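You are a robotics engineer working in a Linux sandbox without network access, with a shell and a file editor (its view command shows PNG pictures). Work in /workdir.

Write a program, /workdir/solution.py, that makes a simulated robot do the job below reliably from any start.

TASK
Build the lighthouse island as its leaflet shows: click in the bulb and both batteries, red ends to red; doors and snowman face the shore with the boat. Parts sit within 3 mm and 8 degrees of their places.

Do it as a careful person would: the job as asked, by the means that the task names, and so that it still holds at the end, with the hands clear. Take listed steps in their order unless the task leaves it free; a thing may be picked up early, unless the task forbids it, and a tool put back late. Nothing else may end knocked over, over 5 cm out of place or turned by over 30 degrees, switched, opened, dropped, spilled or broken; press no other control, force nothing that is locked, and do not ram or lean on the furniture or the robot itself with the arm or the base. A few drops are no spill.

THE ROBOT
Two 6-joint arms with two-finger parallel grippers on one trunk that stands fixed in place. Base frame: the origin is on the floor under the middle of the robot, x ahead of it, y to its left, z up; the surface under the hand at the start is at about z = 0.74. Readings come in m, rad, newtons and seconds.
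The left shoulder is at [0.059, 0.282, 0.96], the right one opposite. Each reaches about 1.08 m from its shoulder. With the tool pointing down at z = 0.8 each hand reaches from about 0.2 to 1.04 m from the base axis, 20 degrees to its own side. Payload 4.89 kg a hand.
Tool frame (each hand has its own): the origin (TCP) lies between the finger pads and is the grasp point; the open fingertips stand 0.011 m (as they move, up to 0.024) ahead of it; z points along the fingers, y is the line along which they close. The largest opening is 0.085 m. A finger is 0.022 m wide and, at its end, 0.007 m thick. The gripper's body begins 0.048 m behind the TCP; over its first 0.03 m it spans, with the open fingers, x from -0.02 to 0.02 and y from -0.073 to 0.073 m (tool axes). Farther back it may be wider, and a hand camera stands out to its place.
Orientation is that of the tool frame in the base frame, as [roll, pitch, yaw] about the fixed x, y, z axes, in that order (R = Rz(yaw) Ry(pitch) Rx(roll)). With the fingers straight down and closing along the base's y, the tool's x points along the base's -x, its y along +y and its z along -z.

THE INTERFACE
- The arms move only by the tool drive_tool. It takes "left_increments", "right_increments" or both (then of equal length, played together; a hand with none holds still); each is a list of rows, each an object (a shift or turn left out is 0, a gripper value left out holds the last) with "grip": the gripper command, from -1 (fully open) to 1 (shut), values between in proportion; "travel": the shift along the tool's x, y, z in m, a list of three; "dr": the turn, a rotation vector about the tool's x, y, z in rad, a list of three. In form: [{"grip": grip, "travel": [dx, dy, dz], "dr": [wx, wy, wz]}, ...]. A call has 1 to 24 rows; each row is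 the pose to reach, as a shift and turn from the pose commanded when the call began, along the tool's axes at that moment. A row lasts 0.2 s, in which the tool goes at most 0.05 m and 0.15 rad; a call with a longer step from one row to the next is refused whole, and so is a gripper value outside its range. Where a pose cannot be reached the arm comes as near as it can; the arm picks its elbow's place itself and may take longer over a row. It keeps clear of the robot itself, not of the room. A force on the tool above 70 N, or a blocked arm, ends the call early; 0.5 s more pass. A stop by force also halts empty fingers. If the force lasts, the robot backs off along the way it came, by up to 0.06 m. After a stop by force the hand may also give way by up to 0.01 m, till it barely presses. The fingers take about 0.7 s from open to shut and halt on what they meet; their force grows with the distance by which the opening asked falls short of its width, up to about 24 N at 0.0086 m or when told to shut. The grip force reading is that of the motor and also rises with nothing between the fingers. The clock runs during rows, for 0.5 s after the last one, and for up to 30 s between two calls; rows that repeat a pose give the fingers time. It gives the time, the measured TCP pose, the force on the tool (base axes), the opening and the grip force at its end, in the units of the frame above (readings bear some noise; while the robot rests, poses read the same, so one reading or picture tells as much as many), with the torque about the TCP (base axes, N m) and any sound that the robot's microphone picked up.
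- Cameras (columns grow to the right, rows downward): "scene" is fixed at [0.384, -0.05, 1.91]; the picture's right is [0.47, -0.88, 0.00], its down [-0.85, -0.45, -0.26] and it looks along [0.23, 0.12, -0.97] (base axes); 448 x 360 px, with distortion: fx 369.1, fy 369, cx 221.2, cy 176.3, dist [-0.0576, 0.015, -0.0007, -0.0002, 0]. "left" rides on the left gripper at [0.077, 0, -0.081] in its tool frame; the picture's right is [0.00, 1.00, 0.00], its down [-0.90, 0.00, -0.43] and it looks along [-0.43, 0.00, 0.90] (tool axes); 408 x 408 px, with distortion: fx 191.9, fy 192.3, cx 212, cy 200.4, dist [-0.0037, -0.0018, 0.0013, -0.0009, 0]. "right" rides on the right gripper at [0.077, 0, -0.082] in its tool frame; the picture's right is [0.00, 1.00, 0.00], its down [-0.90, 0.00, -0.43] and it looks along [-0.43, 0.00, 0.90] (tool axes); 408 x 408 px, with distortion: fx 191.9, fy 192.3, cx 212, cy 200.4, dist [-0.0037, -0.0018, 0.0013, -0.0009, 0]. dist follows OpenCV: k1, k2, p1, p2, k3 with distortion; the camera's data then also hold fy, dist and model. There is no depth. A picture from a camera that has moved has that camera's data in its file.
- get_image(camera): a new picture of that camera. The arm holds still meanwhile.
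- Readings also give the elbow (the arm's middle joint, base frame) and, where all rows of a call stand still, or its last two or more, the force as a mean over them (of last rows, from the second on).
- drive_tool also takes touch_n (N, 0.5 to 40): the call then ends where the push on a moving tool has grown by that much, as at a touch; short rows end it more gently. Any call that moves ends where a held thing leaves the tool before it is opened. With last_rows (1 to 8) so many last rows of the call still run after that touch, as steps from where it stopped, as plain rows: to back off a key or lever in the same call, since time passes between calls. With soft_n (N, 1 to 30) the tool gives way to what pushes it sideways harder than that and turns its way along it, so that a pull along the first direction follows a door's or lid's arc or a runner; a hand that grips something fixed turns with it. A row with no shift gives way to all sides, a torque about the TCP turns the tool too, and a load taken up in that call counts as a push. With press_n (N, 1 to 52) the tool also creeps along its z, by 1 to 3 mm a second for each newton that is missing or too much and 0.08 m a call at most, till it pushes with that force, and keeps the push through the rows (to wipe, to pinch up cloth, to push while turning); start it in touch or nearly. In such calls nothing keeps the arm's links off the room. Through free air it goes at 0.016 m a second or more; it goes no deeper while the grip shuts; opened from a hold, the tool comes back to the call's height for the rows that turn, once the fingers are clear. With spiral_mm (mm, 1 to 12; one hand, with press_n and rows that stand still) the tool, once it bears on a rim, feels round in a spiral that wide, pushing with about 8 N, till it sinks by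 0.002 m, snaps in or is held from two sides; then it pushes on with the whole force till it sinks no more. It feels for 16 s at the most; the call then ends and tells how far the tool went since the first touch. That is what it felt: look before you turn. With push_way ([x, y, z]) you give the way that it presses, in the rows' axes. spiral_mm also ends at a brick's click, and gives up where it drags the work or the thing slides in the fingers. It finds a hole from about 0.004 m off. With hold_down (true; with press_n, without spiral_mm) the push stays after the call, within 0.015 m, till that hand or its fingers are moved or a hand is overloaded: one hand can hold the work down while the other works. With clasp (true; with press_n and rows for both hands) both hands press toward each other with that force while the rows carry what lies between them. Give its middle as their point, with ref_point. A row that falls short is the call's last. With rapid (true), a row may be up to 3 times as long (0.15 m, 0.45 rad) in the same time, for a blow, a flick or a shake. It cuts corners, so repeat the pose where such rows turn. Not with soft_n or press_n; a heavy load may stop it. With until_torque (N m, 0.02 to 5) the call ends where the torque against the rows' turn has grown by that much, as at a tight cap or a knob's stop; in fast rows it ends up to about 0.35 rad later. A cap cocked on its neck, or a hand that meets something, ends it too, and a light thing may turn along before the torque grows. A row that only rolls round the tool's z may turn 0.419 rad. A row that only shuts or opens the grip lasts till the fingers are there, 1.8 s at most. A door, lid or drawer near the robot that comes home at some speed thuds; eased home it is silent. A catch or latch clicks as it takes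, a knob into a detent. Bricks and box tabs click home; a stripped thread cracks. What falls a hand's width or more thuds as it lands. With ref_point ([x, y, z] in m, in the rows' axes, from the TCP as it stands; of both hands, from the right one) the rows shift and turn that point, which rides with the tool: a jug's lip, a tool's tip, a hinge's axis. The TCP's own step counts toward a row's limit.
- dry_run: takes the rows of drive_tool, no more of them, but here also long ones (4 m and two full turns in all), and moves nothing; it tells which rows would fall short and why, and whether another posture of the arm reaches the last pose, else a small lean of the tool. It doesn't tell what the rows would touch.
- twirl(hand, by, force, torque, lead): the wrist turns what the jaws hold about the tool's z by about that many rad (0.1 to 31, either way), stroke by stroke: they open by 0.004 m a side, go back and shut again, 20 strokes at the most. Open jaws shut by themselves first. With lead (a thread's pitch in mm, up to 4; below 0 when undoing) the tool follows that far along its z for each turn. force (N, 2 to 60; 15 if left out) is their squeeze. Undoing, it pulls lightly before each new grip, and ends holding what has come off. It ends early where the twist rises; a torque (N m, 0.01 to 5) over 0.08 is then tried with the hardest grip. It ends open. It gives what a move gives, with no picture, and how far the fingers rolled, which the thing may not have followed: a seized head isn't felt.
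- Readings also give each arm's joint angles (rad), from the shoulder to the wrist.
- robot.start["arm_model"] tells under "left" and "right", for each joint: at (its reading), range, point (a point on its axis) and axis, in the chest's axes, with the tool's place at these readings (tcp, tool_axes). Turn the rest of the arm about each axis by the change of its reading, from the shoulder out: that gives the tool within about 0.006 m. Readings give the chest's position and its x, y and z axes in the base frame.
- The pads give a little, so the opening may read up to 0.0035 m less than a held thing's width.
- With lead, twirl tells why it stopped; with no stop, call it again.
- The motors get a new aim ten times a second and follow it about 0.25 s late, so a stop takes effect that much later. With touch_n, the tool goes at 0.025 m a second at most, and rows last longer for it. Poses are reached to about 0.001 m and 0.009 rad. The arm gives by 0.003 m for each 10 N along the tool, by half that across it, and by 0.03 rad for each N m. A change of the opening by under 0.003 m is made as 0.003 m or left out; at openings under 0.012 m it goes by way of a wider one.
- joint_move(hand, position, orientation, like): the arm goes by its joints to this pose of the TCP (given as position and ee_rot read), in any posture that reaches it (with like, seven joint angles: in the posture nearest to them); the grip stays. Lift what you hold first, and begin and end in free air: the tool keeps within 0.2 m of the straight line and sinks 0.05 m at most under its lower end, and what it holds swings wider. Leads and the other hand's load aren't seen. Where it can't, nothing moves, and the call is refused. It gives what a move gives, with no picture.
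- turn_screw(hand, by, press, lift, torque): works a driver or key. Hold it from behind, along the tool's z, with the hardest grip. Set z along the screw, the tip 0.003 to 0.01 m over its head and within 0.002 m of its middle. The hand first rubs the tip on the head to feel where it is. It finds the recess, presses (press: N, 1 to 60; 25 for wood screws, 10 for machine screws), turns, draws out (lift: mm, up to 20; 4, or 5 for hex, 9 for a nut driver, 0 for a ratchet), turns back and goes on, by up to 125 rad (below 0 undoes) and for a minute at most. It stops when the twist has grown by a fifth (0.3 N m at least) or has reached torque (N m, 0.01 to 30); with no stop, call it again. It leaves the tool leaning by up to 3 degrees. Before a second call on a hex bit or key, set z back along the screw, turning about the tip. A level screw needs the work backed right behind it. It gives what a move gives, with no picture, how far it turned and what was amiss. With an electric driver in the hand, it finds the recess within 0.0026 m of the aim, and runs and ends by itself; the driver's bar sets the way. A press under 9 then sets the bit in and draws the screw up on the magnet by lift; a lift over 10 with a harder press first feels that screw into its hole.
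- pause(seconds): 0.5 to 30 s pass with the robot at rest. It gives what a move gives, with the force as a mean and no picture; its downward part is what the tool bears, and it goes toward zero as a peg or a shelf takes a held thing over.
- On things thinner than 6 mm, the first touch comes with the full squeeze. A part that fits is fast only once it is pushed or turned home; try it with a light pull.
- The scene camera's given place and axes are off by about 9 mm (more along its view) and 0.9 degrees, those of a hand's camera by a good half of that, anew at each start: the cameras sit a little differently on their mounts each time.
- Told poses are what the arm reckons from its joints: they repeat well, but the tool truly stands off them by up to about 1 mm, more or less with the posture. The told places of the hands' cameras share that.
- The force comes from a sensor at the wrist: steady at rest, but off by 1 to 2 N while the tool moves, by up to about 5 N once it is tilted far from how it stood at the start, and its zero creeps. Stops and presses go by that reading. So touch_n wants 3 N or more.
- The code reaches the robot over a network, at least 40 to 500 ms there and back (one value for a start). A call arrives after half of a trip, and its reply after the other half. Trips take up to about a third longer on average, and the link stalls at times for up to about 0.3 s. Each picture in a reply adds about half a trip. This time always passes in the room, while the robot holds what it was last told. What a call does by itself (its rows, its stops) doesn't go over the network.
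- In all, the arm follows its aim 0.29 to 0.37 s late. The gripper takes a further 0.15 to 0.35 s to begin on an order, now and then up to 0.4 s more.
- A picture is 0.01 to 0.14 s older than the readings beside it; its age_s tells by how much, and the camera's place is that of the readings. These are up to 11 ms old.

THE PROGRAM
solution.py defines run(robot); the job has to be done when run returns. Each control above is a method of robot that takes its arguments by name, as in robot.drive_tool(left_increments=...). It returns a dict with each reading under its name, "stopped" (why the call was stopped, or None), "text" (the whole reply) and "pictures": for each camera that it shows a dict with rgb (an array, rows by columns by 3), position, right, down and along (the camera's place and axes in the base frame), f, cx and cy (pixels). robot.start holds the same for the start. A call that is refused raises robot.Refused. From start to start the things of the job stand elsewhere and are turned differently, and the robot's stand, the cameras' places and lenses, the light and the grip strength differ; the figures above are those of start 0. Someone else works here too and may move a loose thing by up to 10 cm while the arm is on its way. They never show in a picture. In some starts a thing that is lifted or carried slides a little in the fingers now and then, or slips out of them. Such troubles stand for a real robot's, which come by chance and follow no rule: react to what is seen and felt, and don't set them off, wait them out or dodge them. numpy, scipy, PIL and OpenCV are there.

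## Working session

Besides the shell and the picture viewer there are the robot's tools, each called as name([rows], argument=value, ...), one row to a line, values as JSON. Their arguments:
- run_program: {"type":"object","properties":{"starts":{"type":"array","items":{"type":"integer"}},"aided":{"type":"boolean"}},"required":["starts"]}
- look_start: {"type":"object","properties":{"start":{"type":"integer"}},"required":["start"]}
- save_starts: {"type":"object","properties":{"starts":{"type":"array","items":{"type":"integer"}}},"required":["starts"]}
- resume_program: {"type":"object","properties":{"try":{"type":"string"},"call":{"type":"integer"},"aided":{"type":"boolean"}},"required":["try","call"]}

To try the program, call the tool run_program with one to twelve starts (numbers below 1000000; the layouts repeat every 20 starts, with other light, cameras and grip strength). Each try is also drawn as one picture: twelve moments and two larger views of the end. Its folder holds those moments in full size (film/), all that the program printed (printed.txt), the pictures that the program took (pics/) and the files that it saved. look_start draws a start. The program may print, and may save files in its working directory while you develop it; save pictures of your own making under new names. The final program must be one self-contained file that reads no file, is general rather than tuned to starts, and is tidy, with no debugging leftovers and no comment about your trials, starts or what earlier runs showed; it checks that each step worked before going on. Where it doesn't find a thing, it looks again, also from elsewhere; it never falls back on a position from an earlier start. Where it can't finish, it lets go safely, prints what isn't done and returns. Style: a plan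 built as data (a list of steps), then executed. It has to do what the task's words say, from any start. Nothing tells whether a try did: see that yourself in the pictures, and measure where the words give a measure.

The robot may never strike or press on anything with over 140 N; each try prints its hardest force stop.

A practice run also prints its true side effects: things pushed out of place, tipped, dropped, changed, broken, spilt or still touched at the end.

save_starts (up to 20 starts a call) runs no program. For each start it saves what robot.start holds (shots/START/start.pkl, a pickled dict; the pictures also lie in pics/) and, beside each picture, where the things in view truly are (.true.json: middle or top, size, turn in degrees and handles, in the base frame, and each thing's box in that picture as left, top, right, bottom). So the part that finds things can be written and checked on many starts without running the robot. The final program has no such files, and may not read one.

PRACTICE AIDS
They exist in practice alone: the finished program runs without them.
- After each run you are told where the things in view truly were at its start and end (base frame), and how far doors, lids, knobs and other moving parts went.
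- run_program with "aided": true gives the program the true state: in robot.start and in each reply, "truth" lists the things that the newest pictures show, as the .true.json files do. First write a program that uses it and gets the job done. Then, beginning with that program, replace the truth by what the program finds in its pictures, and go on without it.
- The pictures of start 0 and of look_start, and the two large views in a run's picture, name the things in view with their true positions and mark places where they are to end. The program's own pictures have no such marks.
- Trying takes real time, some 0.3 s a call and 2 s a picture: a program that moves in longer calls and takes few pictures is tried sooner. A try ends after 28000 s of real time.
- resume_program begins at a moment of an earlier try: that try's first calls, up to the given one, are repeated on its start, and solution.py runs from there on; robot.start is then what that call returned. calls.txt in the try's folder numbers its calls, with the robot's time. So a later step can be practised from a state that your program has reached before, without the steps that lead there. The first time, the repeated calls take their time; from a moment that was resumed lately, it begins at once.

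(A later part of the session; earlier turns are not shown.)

```bash
cd /workdir && sed -n 1,520p final.py
```

```text
"""Builds the lighthouse island in the order of its leaflet.

The hand cameras are calibrated on the island, the parts are found by matching
their shapes, and each is fetched, measured in the hand, set in by touch and
checked in a picture. Shapes are given in millimetres, poses in metres.
"""
from collections import Counter, namedtuple
from contextlib import suppress
from dataclasses import dataclass, replace
from functools import cached_property, lru_cache
from itertools import islice, product

import cv2
import numpy as np
from scipy.optimize import least_squares
from scipy.spatial.transform import Rotation

MM = 1e-3
DEG = np.pi / 180
DEGREES = np.arange(360) * DEG
UP = np.array([0.0, 0.0, 1.0])
TABLE = 0.74
SAND = TABLE + 0.024
PLINTH = TABLE + 0.0305
RAISED = TABLE + 0.015
WORK_HALF_WIDTH = 0.58


# ---------------------------------------------------------------- poses

def unit(v):
    v = np.asarray(v, float)
    return v / np.maximum(np.linalg.norm(v, axis=-1, keepdims=True), 1e-12)


def wrap(angle):
    return (angle + np.pi) % (2 * np.pi) - np.pi


def circle(count):
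    """So many angles, evenly all round."""
    return np.arange(count) * 2 * np.pi / count


def frame(place=(0, 0, 0), axes=None, yaw=0.0):
    pose = np.eye(4)
    pose[:3, 3] = place
    c, s = np.cos(yaw), np.sin(yaw)
    pose[:3, :3] = [[c, -s, 0], [s, c, 0], [0, 0, 1]] if axes is None else axes
    return pose


def twist(x):
    """The pose for a shift and a rotation vector."""
    return frame(x[:3], cv2.Rodrigues(np.array(x[3:6], float))[0])


def untwist(pose):
    return np.r_[pose[:3, 3], Rotation.from_matrix(pose[:3, :3]).as_rotvec()]


def inverse(pose):
    return frame(-pose[:3, :3].T @ pose[:3, 3], pose[:3, :3].T)


def apply(pose, points):
    return np.asarray(points, float) @ pose[:3, :3].T + pose[:3, 3]


def shifted(pose, by):
    return frame(pose[:3, 3] + by, pose[:3, :3])


def yaw_of(pose):
    return np.arctan2(-pose[0, 1], pose[1, 1])


def angle_between(a, b):
    return np.arccos(np.clip(unit(a) @ unit(b), -1, 1))


def gap(a, b):
    return np.linalg.norm(a[:3, 3] - b[:3, 3])


def apart(a, b):
    """The gap as seen from above."""
    return np.linalg.norm(a[:2, 3] - b[:2, 3])


def in_batches(function, items, size):
    """The function's results for all items, a few at a time to spare memory."""
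    return np.concatenate([function(items[k:k + size]) for k in range(0, max(len(items), 1), size)])


# ---------------------------------------------------------------- shapes

def skin(loops, colours):
    """A surface over anticlockwise loops of points, with a colour for each band."""
    n = len(loops[0])
    i = np.arange(n)
    j = (i + 1) % n
    if isinstance(colours, str):
        colours = [colours] * (len(loops) - 1)
    faces = [np.r_[np.c_[i, j, j + n], np.c_[i, j + n, i + n]] + k * n for k in range(len(loops) - 1)]
    return np.concatenate(loops), np.concatenate(faces), np.repeat(colours, 2 * n)


def loft(outlines, colours):
    return skin([np.c_[xy, np.full(len(xy), z)] for xy, z in outlines], colours)


def lathe(profile, colours, n=32, at=(0, 0)):
    rim = np.c_[np.cos(circle(n)), np.sin(circle(n))] * (1 + (np.pi / n) ** 2 / 3)
    return loft([(at + r * rim, z) for r, z in profile], colours)


def disc(r, z0, z1, colour, at=(0, 0), n=16):
    return lathe([(0, z0), (r, z0), (r, z1), (0, z1)], colour, n, at)


def prism(outline, z0, z1, colour):
    xy = np.array(outline, float)
    a, b = xy[1] - xy[0], xy[2] - xy[1]
    xy = xy if a[0] * b[1] > a[1] * b[0] else xy[::-1]
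    middle = np.tile(xy.mean(0), (len(xy), 1))
    return loft([(middle, z0), (xy, z0), (xy, z1), (middle, z1)], colour)


def rectangle(x0, x1, y0, y1):
    return np.array([(x0, y0), (x1, y0), (x1, y1), (x0, y1)], float)


def box(x0, x1, y0, y1, z0, z1, colour):
    return prism(rectangle(x0, x1, y0, y1), z0, z1, colour)


def moved(piece, pose):
    return (apply(pose, piece[0]),) + piece[1:]


Z_TO_X = frame(axes=[[0, 0, 1], [1, 0, 0], [0, 1, 0]])


class Mesh:
    """Coloured triangles. A clear thing shows by its hoops instead: radius, height, bright (1) or dark (-1)."""

    def __init__(self, pieces, hoops=()):
        self.hoops = np.array([(r * MM * np.cos(a), r * MM * np.sin(a), z * MM, shade)
                               for r, z, shade in hoops for a in circle(36)]).reshape(-1, 4)
        self.points = np.concatenate([p[0] for p in pieces]) * MM
        starts = np.cumsum([0] + [len(p[0]) for p in pieces])
        owner = np.repeat(np.arange(len(pieces)), np.diff(starts))
        _, first, same = np.unique(np.c_[np.round(self.points * 1e6) + 0.0, owner], axis=0,
                                   return_index=True, return_inverse=True)
        faces = first[same.ravel()][np.concatenate([p[1] + s for p, s in zip(pieces, starts)])]
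        a, b, c = self.points[faces.T]
        normals = np.cross(b - a, c - a)
        real = np.linalg.norm(normals, axis=1) > 1e-12
        self.faces, self.normals = faces[real], unit(normals[real])
        self.colours = np.concatenate([p[2] for p in pieces])[real]
        self.opaque = self.colours != "glass"
        sides = {}
        for k, face in enumerate(self.faces.tolist()):
            for ends in zip(face, face[1:] + face[:1]):
                sides.setdefault((min(ends), max(ends)), []).append(k)
        self.edges = np.array(list(sides))
        self.sides = np.array([(s[0], s[-1]) for s in sides.values()])
        p, q = self.sides.T
        self.sharp = ((self.normals[p] * self.normals[q]).sum(1) < 0.8) | (self.colours[p] != self.colours[q])
        self.sharp |= p == q
        self.middle = (self.points.min(0) + self.points.max(0)) / 2
        self.radius = np.linalg.norm(self.points - self.middle, axis=1).max()

    @cached_property
    def cloud(self):
        """Points along all edges, thinned to one in 5 mm."""
        a, b = self.points[self.edges.T]
        points = np.concatenate([self.points] + [a + share * (b - a) for share in np.linspace(0, 1, 16)[1:-1]])
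        return points[np.unique(np.floor(points / (5 * MM)), axis=0, return_index=True)[1]]

    @cached_property
    def coat(self):
        """Points all over the faces, less than 2 mm apart."""
        def shares(a, b):
            return np.linspace(0, 1, 2 + int(np.linalg.norm(b - a) / (1.4 * MM)))[:, None]

        points = []
        for corners in self.points[self.faces]:
            lengths = np.linalg.norm(np.roll(corners, 1, 0) - np.roll(corners, 2, 0), axis=1)
            a, b, c = corners[np.argsort(lengths)]
            points.append((a + shares(a, b)[:, None] * (b + shares(b, c) * (c - b) - a)).reshape(-1, 3))
        return np.concatenate(points, dtype=np.float32)

    def facing(self, eye):
        """Which faces the eye has the front of; glass is looked through."""
        return (((eye - self.points[self.faces[:, 0]]) * self.normals).sum(1) > 0) & self.opaque

    def cast(self, eye, rays):
        """How far each unit ray from the eye goes till it meets a face, and which."""
        front = np.flatnonzero(self.facing(eye))
        if not len(front):
            return np.full(len(rays), np.inf), np.zeros(len(rays), int)
        a, b, c = self.points[self.faces[front].T] - eye
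        ab, bc, ca = (rays @ np.cross(p, q).T for p, q in ((a, b), (b, c), (c, a)))
        volume = (np.cross(a, b) * c).sum(1)
        depth = np.where((ab <= 0) & (bc <= 0) & (ca <= 0), volume / np.minimum(ab + bc + ca, -1e-15), np.inf)
        return depth.min(1), front[depth.argmin(1)]

    def hides(self, pose, eye, points):
        ways, eye = (points - eye) @ pose[:3, :3], apply(inverse(pose), eye)
        hidden = unit(ways) @ (self.middle - eye) > np.sqrt(max(((self.middle - eye) ** 2).sum() - self.radius ** 2, 0))
        if hidden.any():
            ways = ways[hidden]
            hidden[hidden] = self.cast(eye, unit(ways))[0] < np.linalg.norm(ways, axis=1) - 0.6 * MM
        return hidden


# ---------------------------------------------------------------- the kit

def octagon(x, y, cut):
    half = np.array([(x - cut, -y), (x, cut - y), (x, y - cut), (x - cut, y)])
    return np.r_[half, -half]


def slab(rim, z0, z1, r, colour):
    """A slab whose top edge is rounded."""
    normals = unit(np.roll(rim, -1, 0) - rim)[:, ::-1] * (-1, 1)
    inward = normals + np.roll(normals, 1, 0)
    inward /= (inward * normals).sum(1, keepdims=True)
    bends = [(rim + inward * (r - r * np.cos(a)), z1 - r + r * np.sin(a)) for a in np.arange(4) * 30 * DEG]
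    return loft([(rim, z0), *bends, (0 * rim, z1)], colour)


def island_mesh():
    shore = np.array([(99.5, -69), (107.9, -66), (130, -43.9), (133, -35.5),
                      (133, 40.6), (129.8, 48.7), (112.7, 65.8), (104.6, 69)])
    pieces = [slab(np.r_[shore, -shore], 13.3, 23.9, 5.6, "sand"),
              disc(23.35, 24, 29.3, "white", (-85, 18), 32), box(-13.3, 57.3, 1.75, 54.25, 24, 29.9, "dark")]
    for y in (13.5, 42.5):
        pieces += [box(48.2, 51.1, y - 4.7, y + 4.7, 30, 40.9, "red"),
                   box(-7, -4.2, y - 4.7, y + 4.7, 30, 40.9, "white")]
        pieces += [box(13.2, 30.8, y + s * 7.5, y + s * 10.4, 30, 37.1, "dark") for s in (1, -1)]
    pieces += [disc(3.95, 24, 31.4, "sand", at) for at in ((106, 36), (100, -38), (-80, -46))]
    pieces += [box(x - 3.75, x + 3.75, -46 + s * 10.65, -46 + s * 14.35, 24, 29.2, "brown")
               for x in (4, -16) for s in (1, -1)]
    return Mesh(pieces + [box(-32.9, -29.1, -50.75, -41.25, 24, 29.2, "brown")])


def ring_mesh(r, colour):
    return Mesh([lathe([(0, 7.5), (r - 5, 7.5), (r - 5, 0), (r, 0), (r - 2.3, 26), (r - 7.7, 26), (r - 7.7, 31.8),
                        (r - 8.9, 33), (0, 33)], colour)])


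def battery_mesh():
    body = lathe([(0, -24.7), (6.8, -24.7), (6.8, 10.9), (6.8, 24.5), (0, 24.5)], ["blue", "blue", "red", "red"], 20)
    return Mesh([moved(body, Z_TO_X)])


def cottage_mesh():
    outer, inner = rectangle(-39, 39, -30, 30), rectangle(-36, 36, -27, 27)
    return Mesh([loft([(inner, 0), (outer, 0), (outer, 37.6), (inner, 37.6), (inner, 0)], "mint")])


def roof_mesh():
    return Mesh([box(-35.3, 35.3, -26.4, 26.4, 0, 7.5, "white"),
                 moved(prism([(-34.2, 7.5), (34.2, 7.5), (0, 26.5)], -43, 43, "red"), Z_TO_X),
                 box(-7.9, 7.9, -7.9, 7.9, 22, 43.3, "white")])


def gallery_mesh():
    return Mesh([lathe([(0, 7.5), (13, 7.5), (13, 0), (18, 0), (26.9, 8), (26.9, 12), (20.6, 12), (20.6, 16.6),
                        (17.4, 16.6), (17.4, 12), (0, 12)], "dark"),
                 lathe([(0, 12), (3.4, 12), (3.4, 18.8), (2.4, 19.8), (0, 19.8)], "yellow", 12),
                 lathe([(25.1, 19.7), (26.5, 19.7), (26.5, 21.1), (25.1, 21.1), (25.1, 19.7)], "glass")])


def bulb_mesh():
    return Mesh([lathe([(0, 0), (6.4, 0), (6.4, 11.2), (5.7, 11.21), (7.2, 15.2), (6.1, 21.1), (2, 25.2), (0, 25.2)],
                       ["green"] * 3 + ["yellow"] * 4, 20)])


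def pane_mesh():
    return Mesh([lathe([(14.3, 0), (17, 0), (17, 36), (14.3, 36), (14.3, 0)], "glass")],
                [(16.1, 0.4, 1), (16, 7, -1), (16, 27.2, -1), (15.6, 36.1, 1)])


def dome_mesh():
    return Mesh([lathe([(0, 0), (13.3, 0), (13.3, 6.7), (19.9, 6.7), (19.9, 9.7), (14.2, 16), (5.9, 20.5),
                        (5.9, 29.2), (3, 34), (0, 34)], "red")])


def trunk_mesh():
    return Mesh([lathe([(0, 0), (12, 0), (6.7, 14), (6.1, 63.8), (4, 63.8), (4, 71.6), (3, 72.6), (0, 72.6)],
                       "brown", 20)])


def crown_mesh():
    stations = ((7.5, 2.6, 12.2), (11.9, 5.1, 14.9), (21.2, 5.4, 11.3), (28.7, 0.5, 1.3))
    leaf = skin([np.array([(r, -w, z - 0.6), (r, w, z - 0.6), (r, w, z), (r, -w, z)]) for r, w, z in stations],
                "green")
    stem = lathe([(0, 0), (8.1, 0), (8.1, 10.6), (6.7, 11.6), (6.6, 25.6), (2.8, 28.8), (0, 28.8)], "green", 16)
    return Mesh([moved(leaf, frame(yaw=yaw)) for yaw in circle(7)] + [stem])


def snowman_mesh():
    return Mesh([lathe([(0, 0), (12, 0), (14, 6.7), (12.1, 14.8), (6.9, 18.9), (9.7, 23.3), (9.5, 27.1), (8.6, 30.4),
                        (5.7, 34.1), (6.8, 36.7), (6.8, 41.1), (6.9, 43.7), (5.9, 43.7), (1.2, 51.5), (1.8, 53),
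                        (0, 54.6)], ["sand"] * 10 + ["white", "white", "red", "white", "white"], 20)])


def boat_mesh():
    def deck(k):
        return np.array([(k - 30, k - 11.9), (9.1 - 0.3 * k, k - 13.9), (31.3 - 2 * k, 0),
                         (9.1 - 0.3 * k, 13.9 - k), (k - 30, 11.9 - k)])
    keel = np.array([(-26.3, -8.7), (8.3, -8.7), (20.5, 0), (8.3, 8.7), (-26.3, 8.7)])
    hull = loft([(0 * keel, 0), (keel, 0), (deck(0.5), 13.9), (deck(0), 15.4), (deck(1.4), 15.4), (0 * keel, 15.4)],
                ["navy", "navy", "white", "white", "navy"])
    return Mesh([hull, box(-3.8, 7.9, -4.9, 4.9, 15.4, 21.5, "green"), box(-21, -7.1, -6.6, 6.6, 15.4, 25.3, "red")])


@dataclass(frozen=True)
class Grip:
    """Fingers across `width` with their ends at `tips` or `past` beyond, no corner of them under `floor`.

    They may close by `give` further. Only a final grip serves to set the part in; the others to put it down better."""
    width: float
    tips: tuple
    floor: float
    yaws: tuple = tuple(range(0, 360, 15))
    leans: tuple = (0, 10, -10, 20, -20, 30, -30)
    final: bool = True
    past: float = 0
    give: float = 4


@dataclass(frozen=True, eq=False)
class Rest:
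    """A way to lie on the table: the grips there, the part's pose over its spot, and its symmetry seen from above.

    A part that has fallen over is let go in one of the `onward` poses, which are more upright, the best first.
    Sightings are weighed by `credit`: less for an unusual rest, more for one that shows faintly."""
    grips: tuple
    pose: np.ndarray
    turns: int
    onward: tuple = ()
    credit: float = 1

    @property
    def finals(self):
        return [grip for grip in self.grips if grip.final]


@dataclass(frozen=True)
class Front:
    """Marks on a part's -y side (radius, height, bearing, angle to the plain wall beside) and their contrast.

    They count as found when they show with the share `sure` of that contrast."""
    marks: tuple
    tone: int
    contrast: float
    sure: float


@dataclass(frozen=True, eq=False)
class Kind:
    """A sort of part, its usual rest first. Its shape is the same after 1 / `symmetry` of a turn, or any turn for 0."""
    name: str
    mesh: Mesh
    colour: str
    symmetry: int
    rests: tuple
    front: Front = None

    @property
    def upright(self):
        return next(rest for rest in self.rests if rest.pose[2, 2] > 0.99)

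    def colour_at(self, height):
        """The colour that tells it when it lies so high. Up on the sand, a thing of sand is told by its red."""
        return "red" if self.colour == "sand" and height > RAISED else self.colour

    @property
    def alike(self):
        """After which whole degrees of turn its shape is the same."""
        return np.arange(360) % (360 // (self.symmetry or 360)) == 0


def tilted(mesh, tilt, spin):
    """The pose over its spot of a part that is turned by `spin` and has its top tilted toward +x."""
    pose = twist((0, 0, 0, 0, tilt * DEG, 0)) @ frame(yaw=spin * DEG)
    x, _, z = apply(pose, mesh.points).T
    return shifted(pose, (-(x.min() + x.max()) / 2, 0, -z.min()))


def by_the_ends(length, give=4):
    """Grips on the ends of a lying part, off its middle so that it may lie against something."""
    return [Grip(length, (0, y, 2), 1.5, CROSSWISE, final=False, give=give) for y in (6, -6)]


@dataclass(frozen=True)
class Fall:
    """A way to fall over. The part is then taken across `width`, at `height` from its foot, and turned more upright.

    Where that cannot be done, it is first moved by its other sides or by one of the narrow `pinches`."""
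    tilt: float
    onward: tuple
    width: float
    height: float
    spin: float = 0
    credit: float = 0.8
    give: float = 4
    pinches: tuple = ()

    def rest(self, mesh):
        pose = tilted(mesh, self.tilt, self.spin)
        across = Grip(self.width, tuple(apply(pose, self.height * MM * UP) / MM), 1.2, ENDWISE,
                      (0, 15, -15, 30, -30, 40, -42, -52, -60), False, 6, self.give)
        ends = by_the_ends(np.ptp(apply(pose, mesh.points)[:, 0]) / MM, give=8)
        onward = tuple(shifted(tilted(mesh, lesser, self.spin), 4 * MM * UP) for lesser in self.onward)
        return Rest((across, *ends, *self.pinches), pose, int(self.tilt < 180), onward, self.credit)


def with_far(*grips):
    """The grips, and each once more with the leans that fetch a part from the end of the arm's reach."""
    return *grips, *(replace(grip, leans=(30, -30, 42, -42), final=False) for grip in grips)


def standing(name, mesh, colour, symmetry, *grips, front=None, falls=()):
    rests = Rest(with_far(*grips), np.eye(4), symmetry), *(fall.rest(mesh) for fall in falls)
    return Kind(name, mesh, colour, symmetry, rests, front)


def ring(name, r, colour, front=None):
    width, by_wall = 2 * r - 1.8, Grip(8.7, (0, r - 4.3, 27.5), 26, ENDWISE, (0,), False)
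    falls = [Fall(95, (0, 15, 30), width, 14), Fall(180, (95, 85), width, 14, pinches=(by_wall,))]
    return standing(name, ring_mesh(r, colour), colour, 0, Grip(width, (0, 0, 8), 3), front=front,
                    falls=falls + [Fall(132, (30, 95), width, 14)] * (r < 21))


ENDWISE, CROSSWISE = (0, 180), (90, 270)
PAPER = loft([(rectangle(x, x + 3, -214, 214), 5 + 1.555 * x) for x in (0, 172)], "white")
LEAFLET = Mesh([PAPER, box(-7, 3, -214, 214, 0, 9, "white")])
SEA = Mesh([slab(octagon(139.4, 74.3, 26), 0.3, 12.5, 9, "water")])
ISLAND = standing("island", island_mesh(), "sand", 1)
BATTERY = Kind("battery", battery_mesh(), "red", 1, (
    Rest(with_far(Grip(13.7, (0, 0, 3.5), 1.5, ENDWISE), *by_the_ends(49.2)), frame((0, 0, 6.85 * MM)), 1),))
COTTAGE = standing("cottage", cottage_mesh(), "mint", 2, Grip(60, (0, 0, 20), 10, ENDWISE),
                   Grip(78, (0, 0, 20), 10, CROSSWISE, final=False),
                   front=Front(((30.3, 8, 0, 24), (30.3, 14, 0, 24), (30.3, 25, 0, 24)), 1, 0.7, 0.5))
ROOF = standing("roof", roof_mesh(), "red", 2, Grip(15.8, (0, 0, 26), 23.5, ENDWISE),
                Grip(15.8, (0, 0, 28.5), 24, CROSSWISE))
WIDEST = ring("widest ring", 29, "red",
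              Front(tuple((29.3, z, bearing, 22) for z in (8, 14) for bearing in (-6, 0, 6)), 1, -0.6, 0.55))
WIDE = ring("wide ring", 26.8, "white")
MEDIUM = ring("medium ring", 24.6, "red")
NARROW = ring("narrow ring", 22.4, "white")
NARROWEST = ring("narrowest ring", 20.2, "red")
GALLERY = standing("gallery", gallery_mesh(), "dark", 0, Grip(53.6, (0, 0, 4), 2),
                   falls=[Fall(180, (55, 70), 53.6, 10)])
BULB = Kind("bulb", bulb_mesh(), "yellow", 0, (
    Rest((Grip(14, (7.6, 0, 1.1), 1.1, (180,), (0, 5)), Grip(14, (5, 0, 3.3), 1, (180,), (12,)),
          *with_far(Grip(14, (2.6, 0, 1.5), 1.2, ENDWISE, (0, 10, -10), False), *by_the_ends(25.2))),
         frame((-12.6 * MM, 0, 7 * MM)) @ Z_TO_X, 1),
    Rest((Grip(14, (0, 0, 10), 9.5, leans=(0,)),), np.eye(4), 0, credit=0.8)))
PANE = standing("pane", pane_mesh(), "glass", 0, Grip(33, (0, 0, 15), 12), falls=[Fall(90, (0, 12), 33, 22)])
DOME = standing("dome", dome_mesh(), "red", 0, Grip(11.5, (0, 0, 21.5), 18.5), falls=[Fall(124, (15, 30), 39.5, 9)])
TRUNK = standing("palm trunk", trunk_mesh(), "brown", 0, Grip(13, (0, 0, 42), 30), falls=[Fall(95, (0, 8), 13, 42)])
CROWN = standing("palm crown", crown_mesh(), "green", 7, Grip(14, (0, 0, 17), 16),
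                 falls=[Fall(136, (25, 40), 55, 4, spin=180 / 7, give=14,
                             pinches=(Grip(16.2, (-1, 0, 18), 16, ENDWISE, (0, 10, -10), False),))])
SNOWMAN = standing("snowman", snowman_mesh(), "sand", 0, Grip(18.4, (0, 0, 21), 17.5),
                   falls=[Fall(100, (0, 10), 18.4, 29)],
                   front=Front(((13.2, 11.5, 0, 15), (9.9, 25.3, 0, 20), (6.9, 38.3, 22, 26), (6.9, 38.3, -22, 26)),
                               0, -0.3, 0.75))
BOAT = standing("boat", boat_mesh(), "red", 1, Grip(25.2, (-9, 0, 6.5), 6, ENDWISE),
                Grip(59, (0, 0, 8), 3, CROSSWISE, final=False),
                falls=[*(Fall(tilt, onward, 60, 12, spin, credit=1.1)
                         for tilt, onward in ((72, (0, 15)), (120, (15, 72))) for spin in (90, -90)),
                       Fall(166, (60, 75), 26, 14, credit=1.1)])


# ---------------------------------------------------------------- the hand

LENS = twist([0.077, 0, -0.0812, 0, -0.4446, 0]) @ frame(yaw=90 * DEG)
OPEN = 0.0853


def tip_length(opening):
    """How far the fingertips stand ahead of the TCP; they swing on links."""
    return np.sqrt(0.0575 ** 2 - (opening / 2 - 0.0057) ** 2) - 0.033


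@lru_cache(maxsize=None)
def gripper_mesh(opening_mm):
    """The gripper as it hides things from its camera, with a small margin."""
    h, t = opening_mm / 2, tip_length(opening_mm * MM) / MM
    links = ((11.5, [(h - 0.6, t + 0.5), (h - 0.6, t - 38), (h + 8.5, t - 38), (h + 8.5, t + 0.5)]),
             (8, [(h + 7, t - 2), (h + 7, t - 38), (h + 16, t - 38), (h + 14.5, t - 12)]),
             (14, [(h + 1, t - 37), (h + 1, t - 50), (h + 26, t - 58), (h + 32, t - 47), (h + 15, t - 35)]),
             (19.5, [(h + 1, t - 43), (5, -75), (21, -84), (h + 15, t - 46)]),
             (12, [(h + 17, t - 52), (53, -82), (70, -78), (h + 33, t - 49)]))
    fingers = [moved(prism(np.array(outline) * (s, 1), -half, half, "dark"), Z_TO_X)
               for half, outline in links for s in (1, -1)]
    return Mesh(fingers + [box(-16, 16, -22, 22, -75, -48, "dark"), box(-30, 30, -45, 45, -75, -62, "dark")])


@lru_cache(maxsize=None)
def hand_cloud(opening_mm):
    """Points all over the gripper, its camera and its stem, in the tool frame."""
    rest = Mesh([disc(39, -200, -66, "dark", n=10), disc(56, -110, -82, "dark", n=12),
                 box(60, 102, -16, 16, -116, -72, "dark"), box(35, 85, -10, 10, -135, -95, "dark")])
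    return np.r_[gripper_mesh(opening_mm).cloud, rest.cloud]


# ---------------------------------------------------------------- pictures

# Brightness, red to green and blue to green, as logarithms relative to the table's: middles and spreads.
COLOURS = {
    "table": ((-0.1, 0.0, 0.0), (0.4, 0.035, 0.03)),
```

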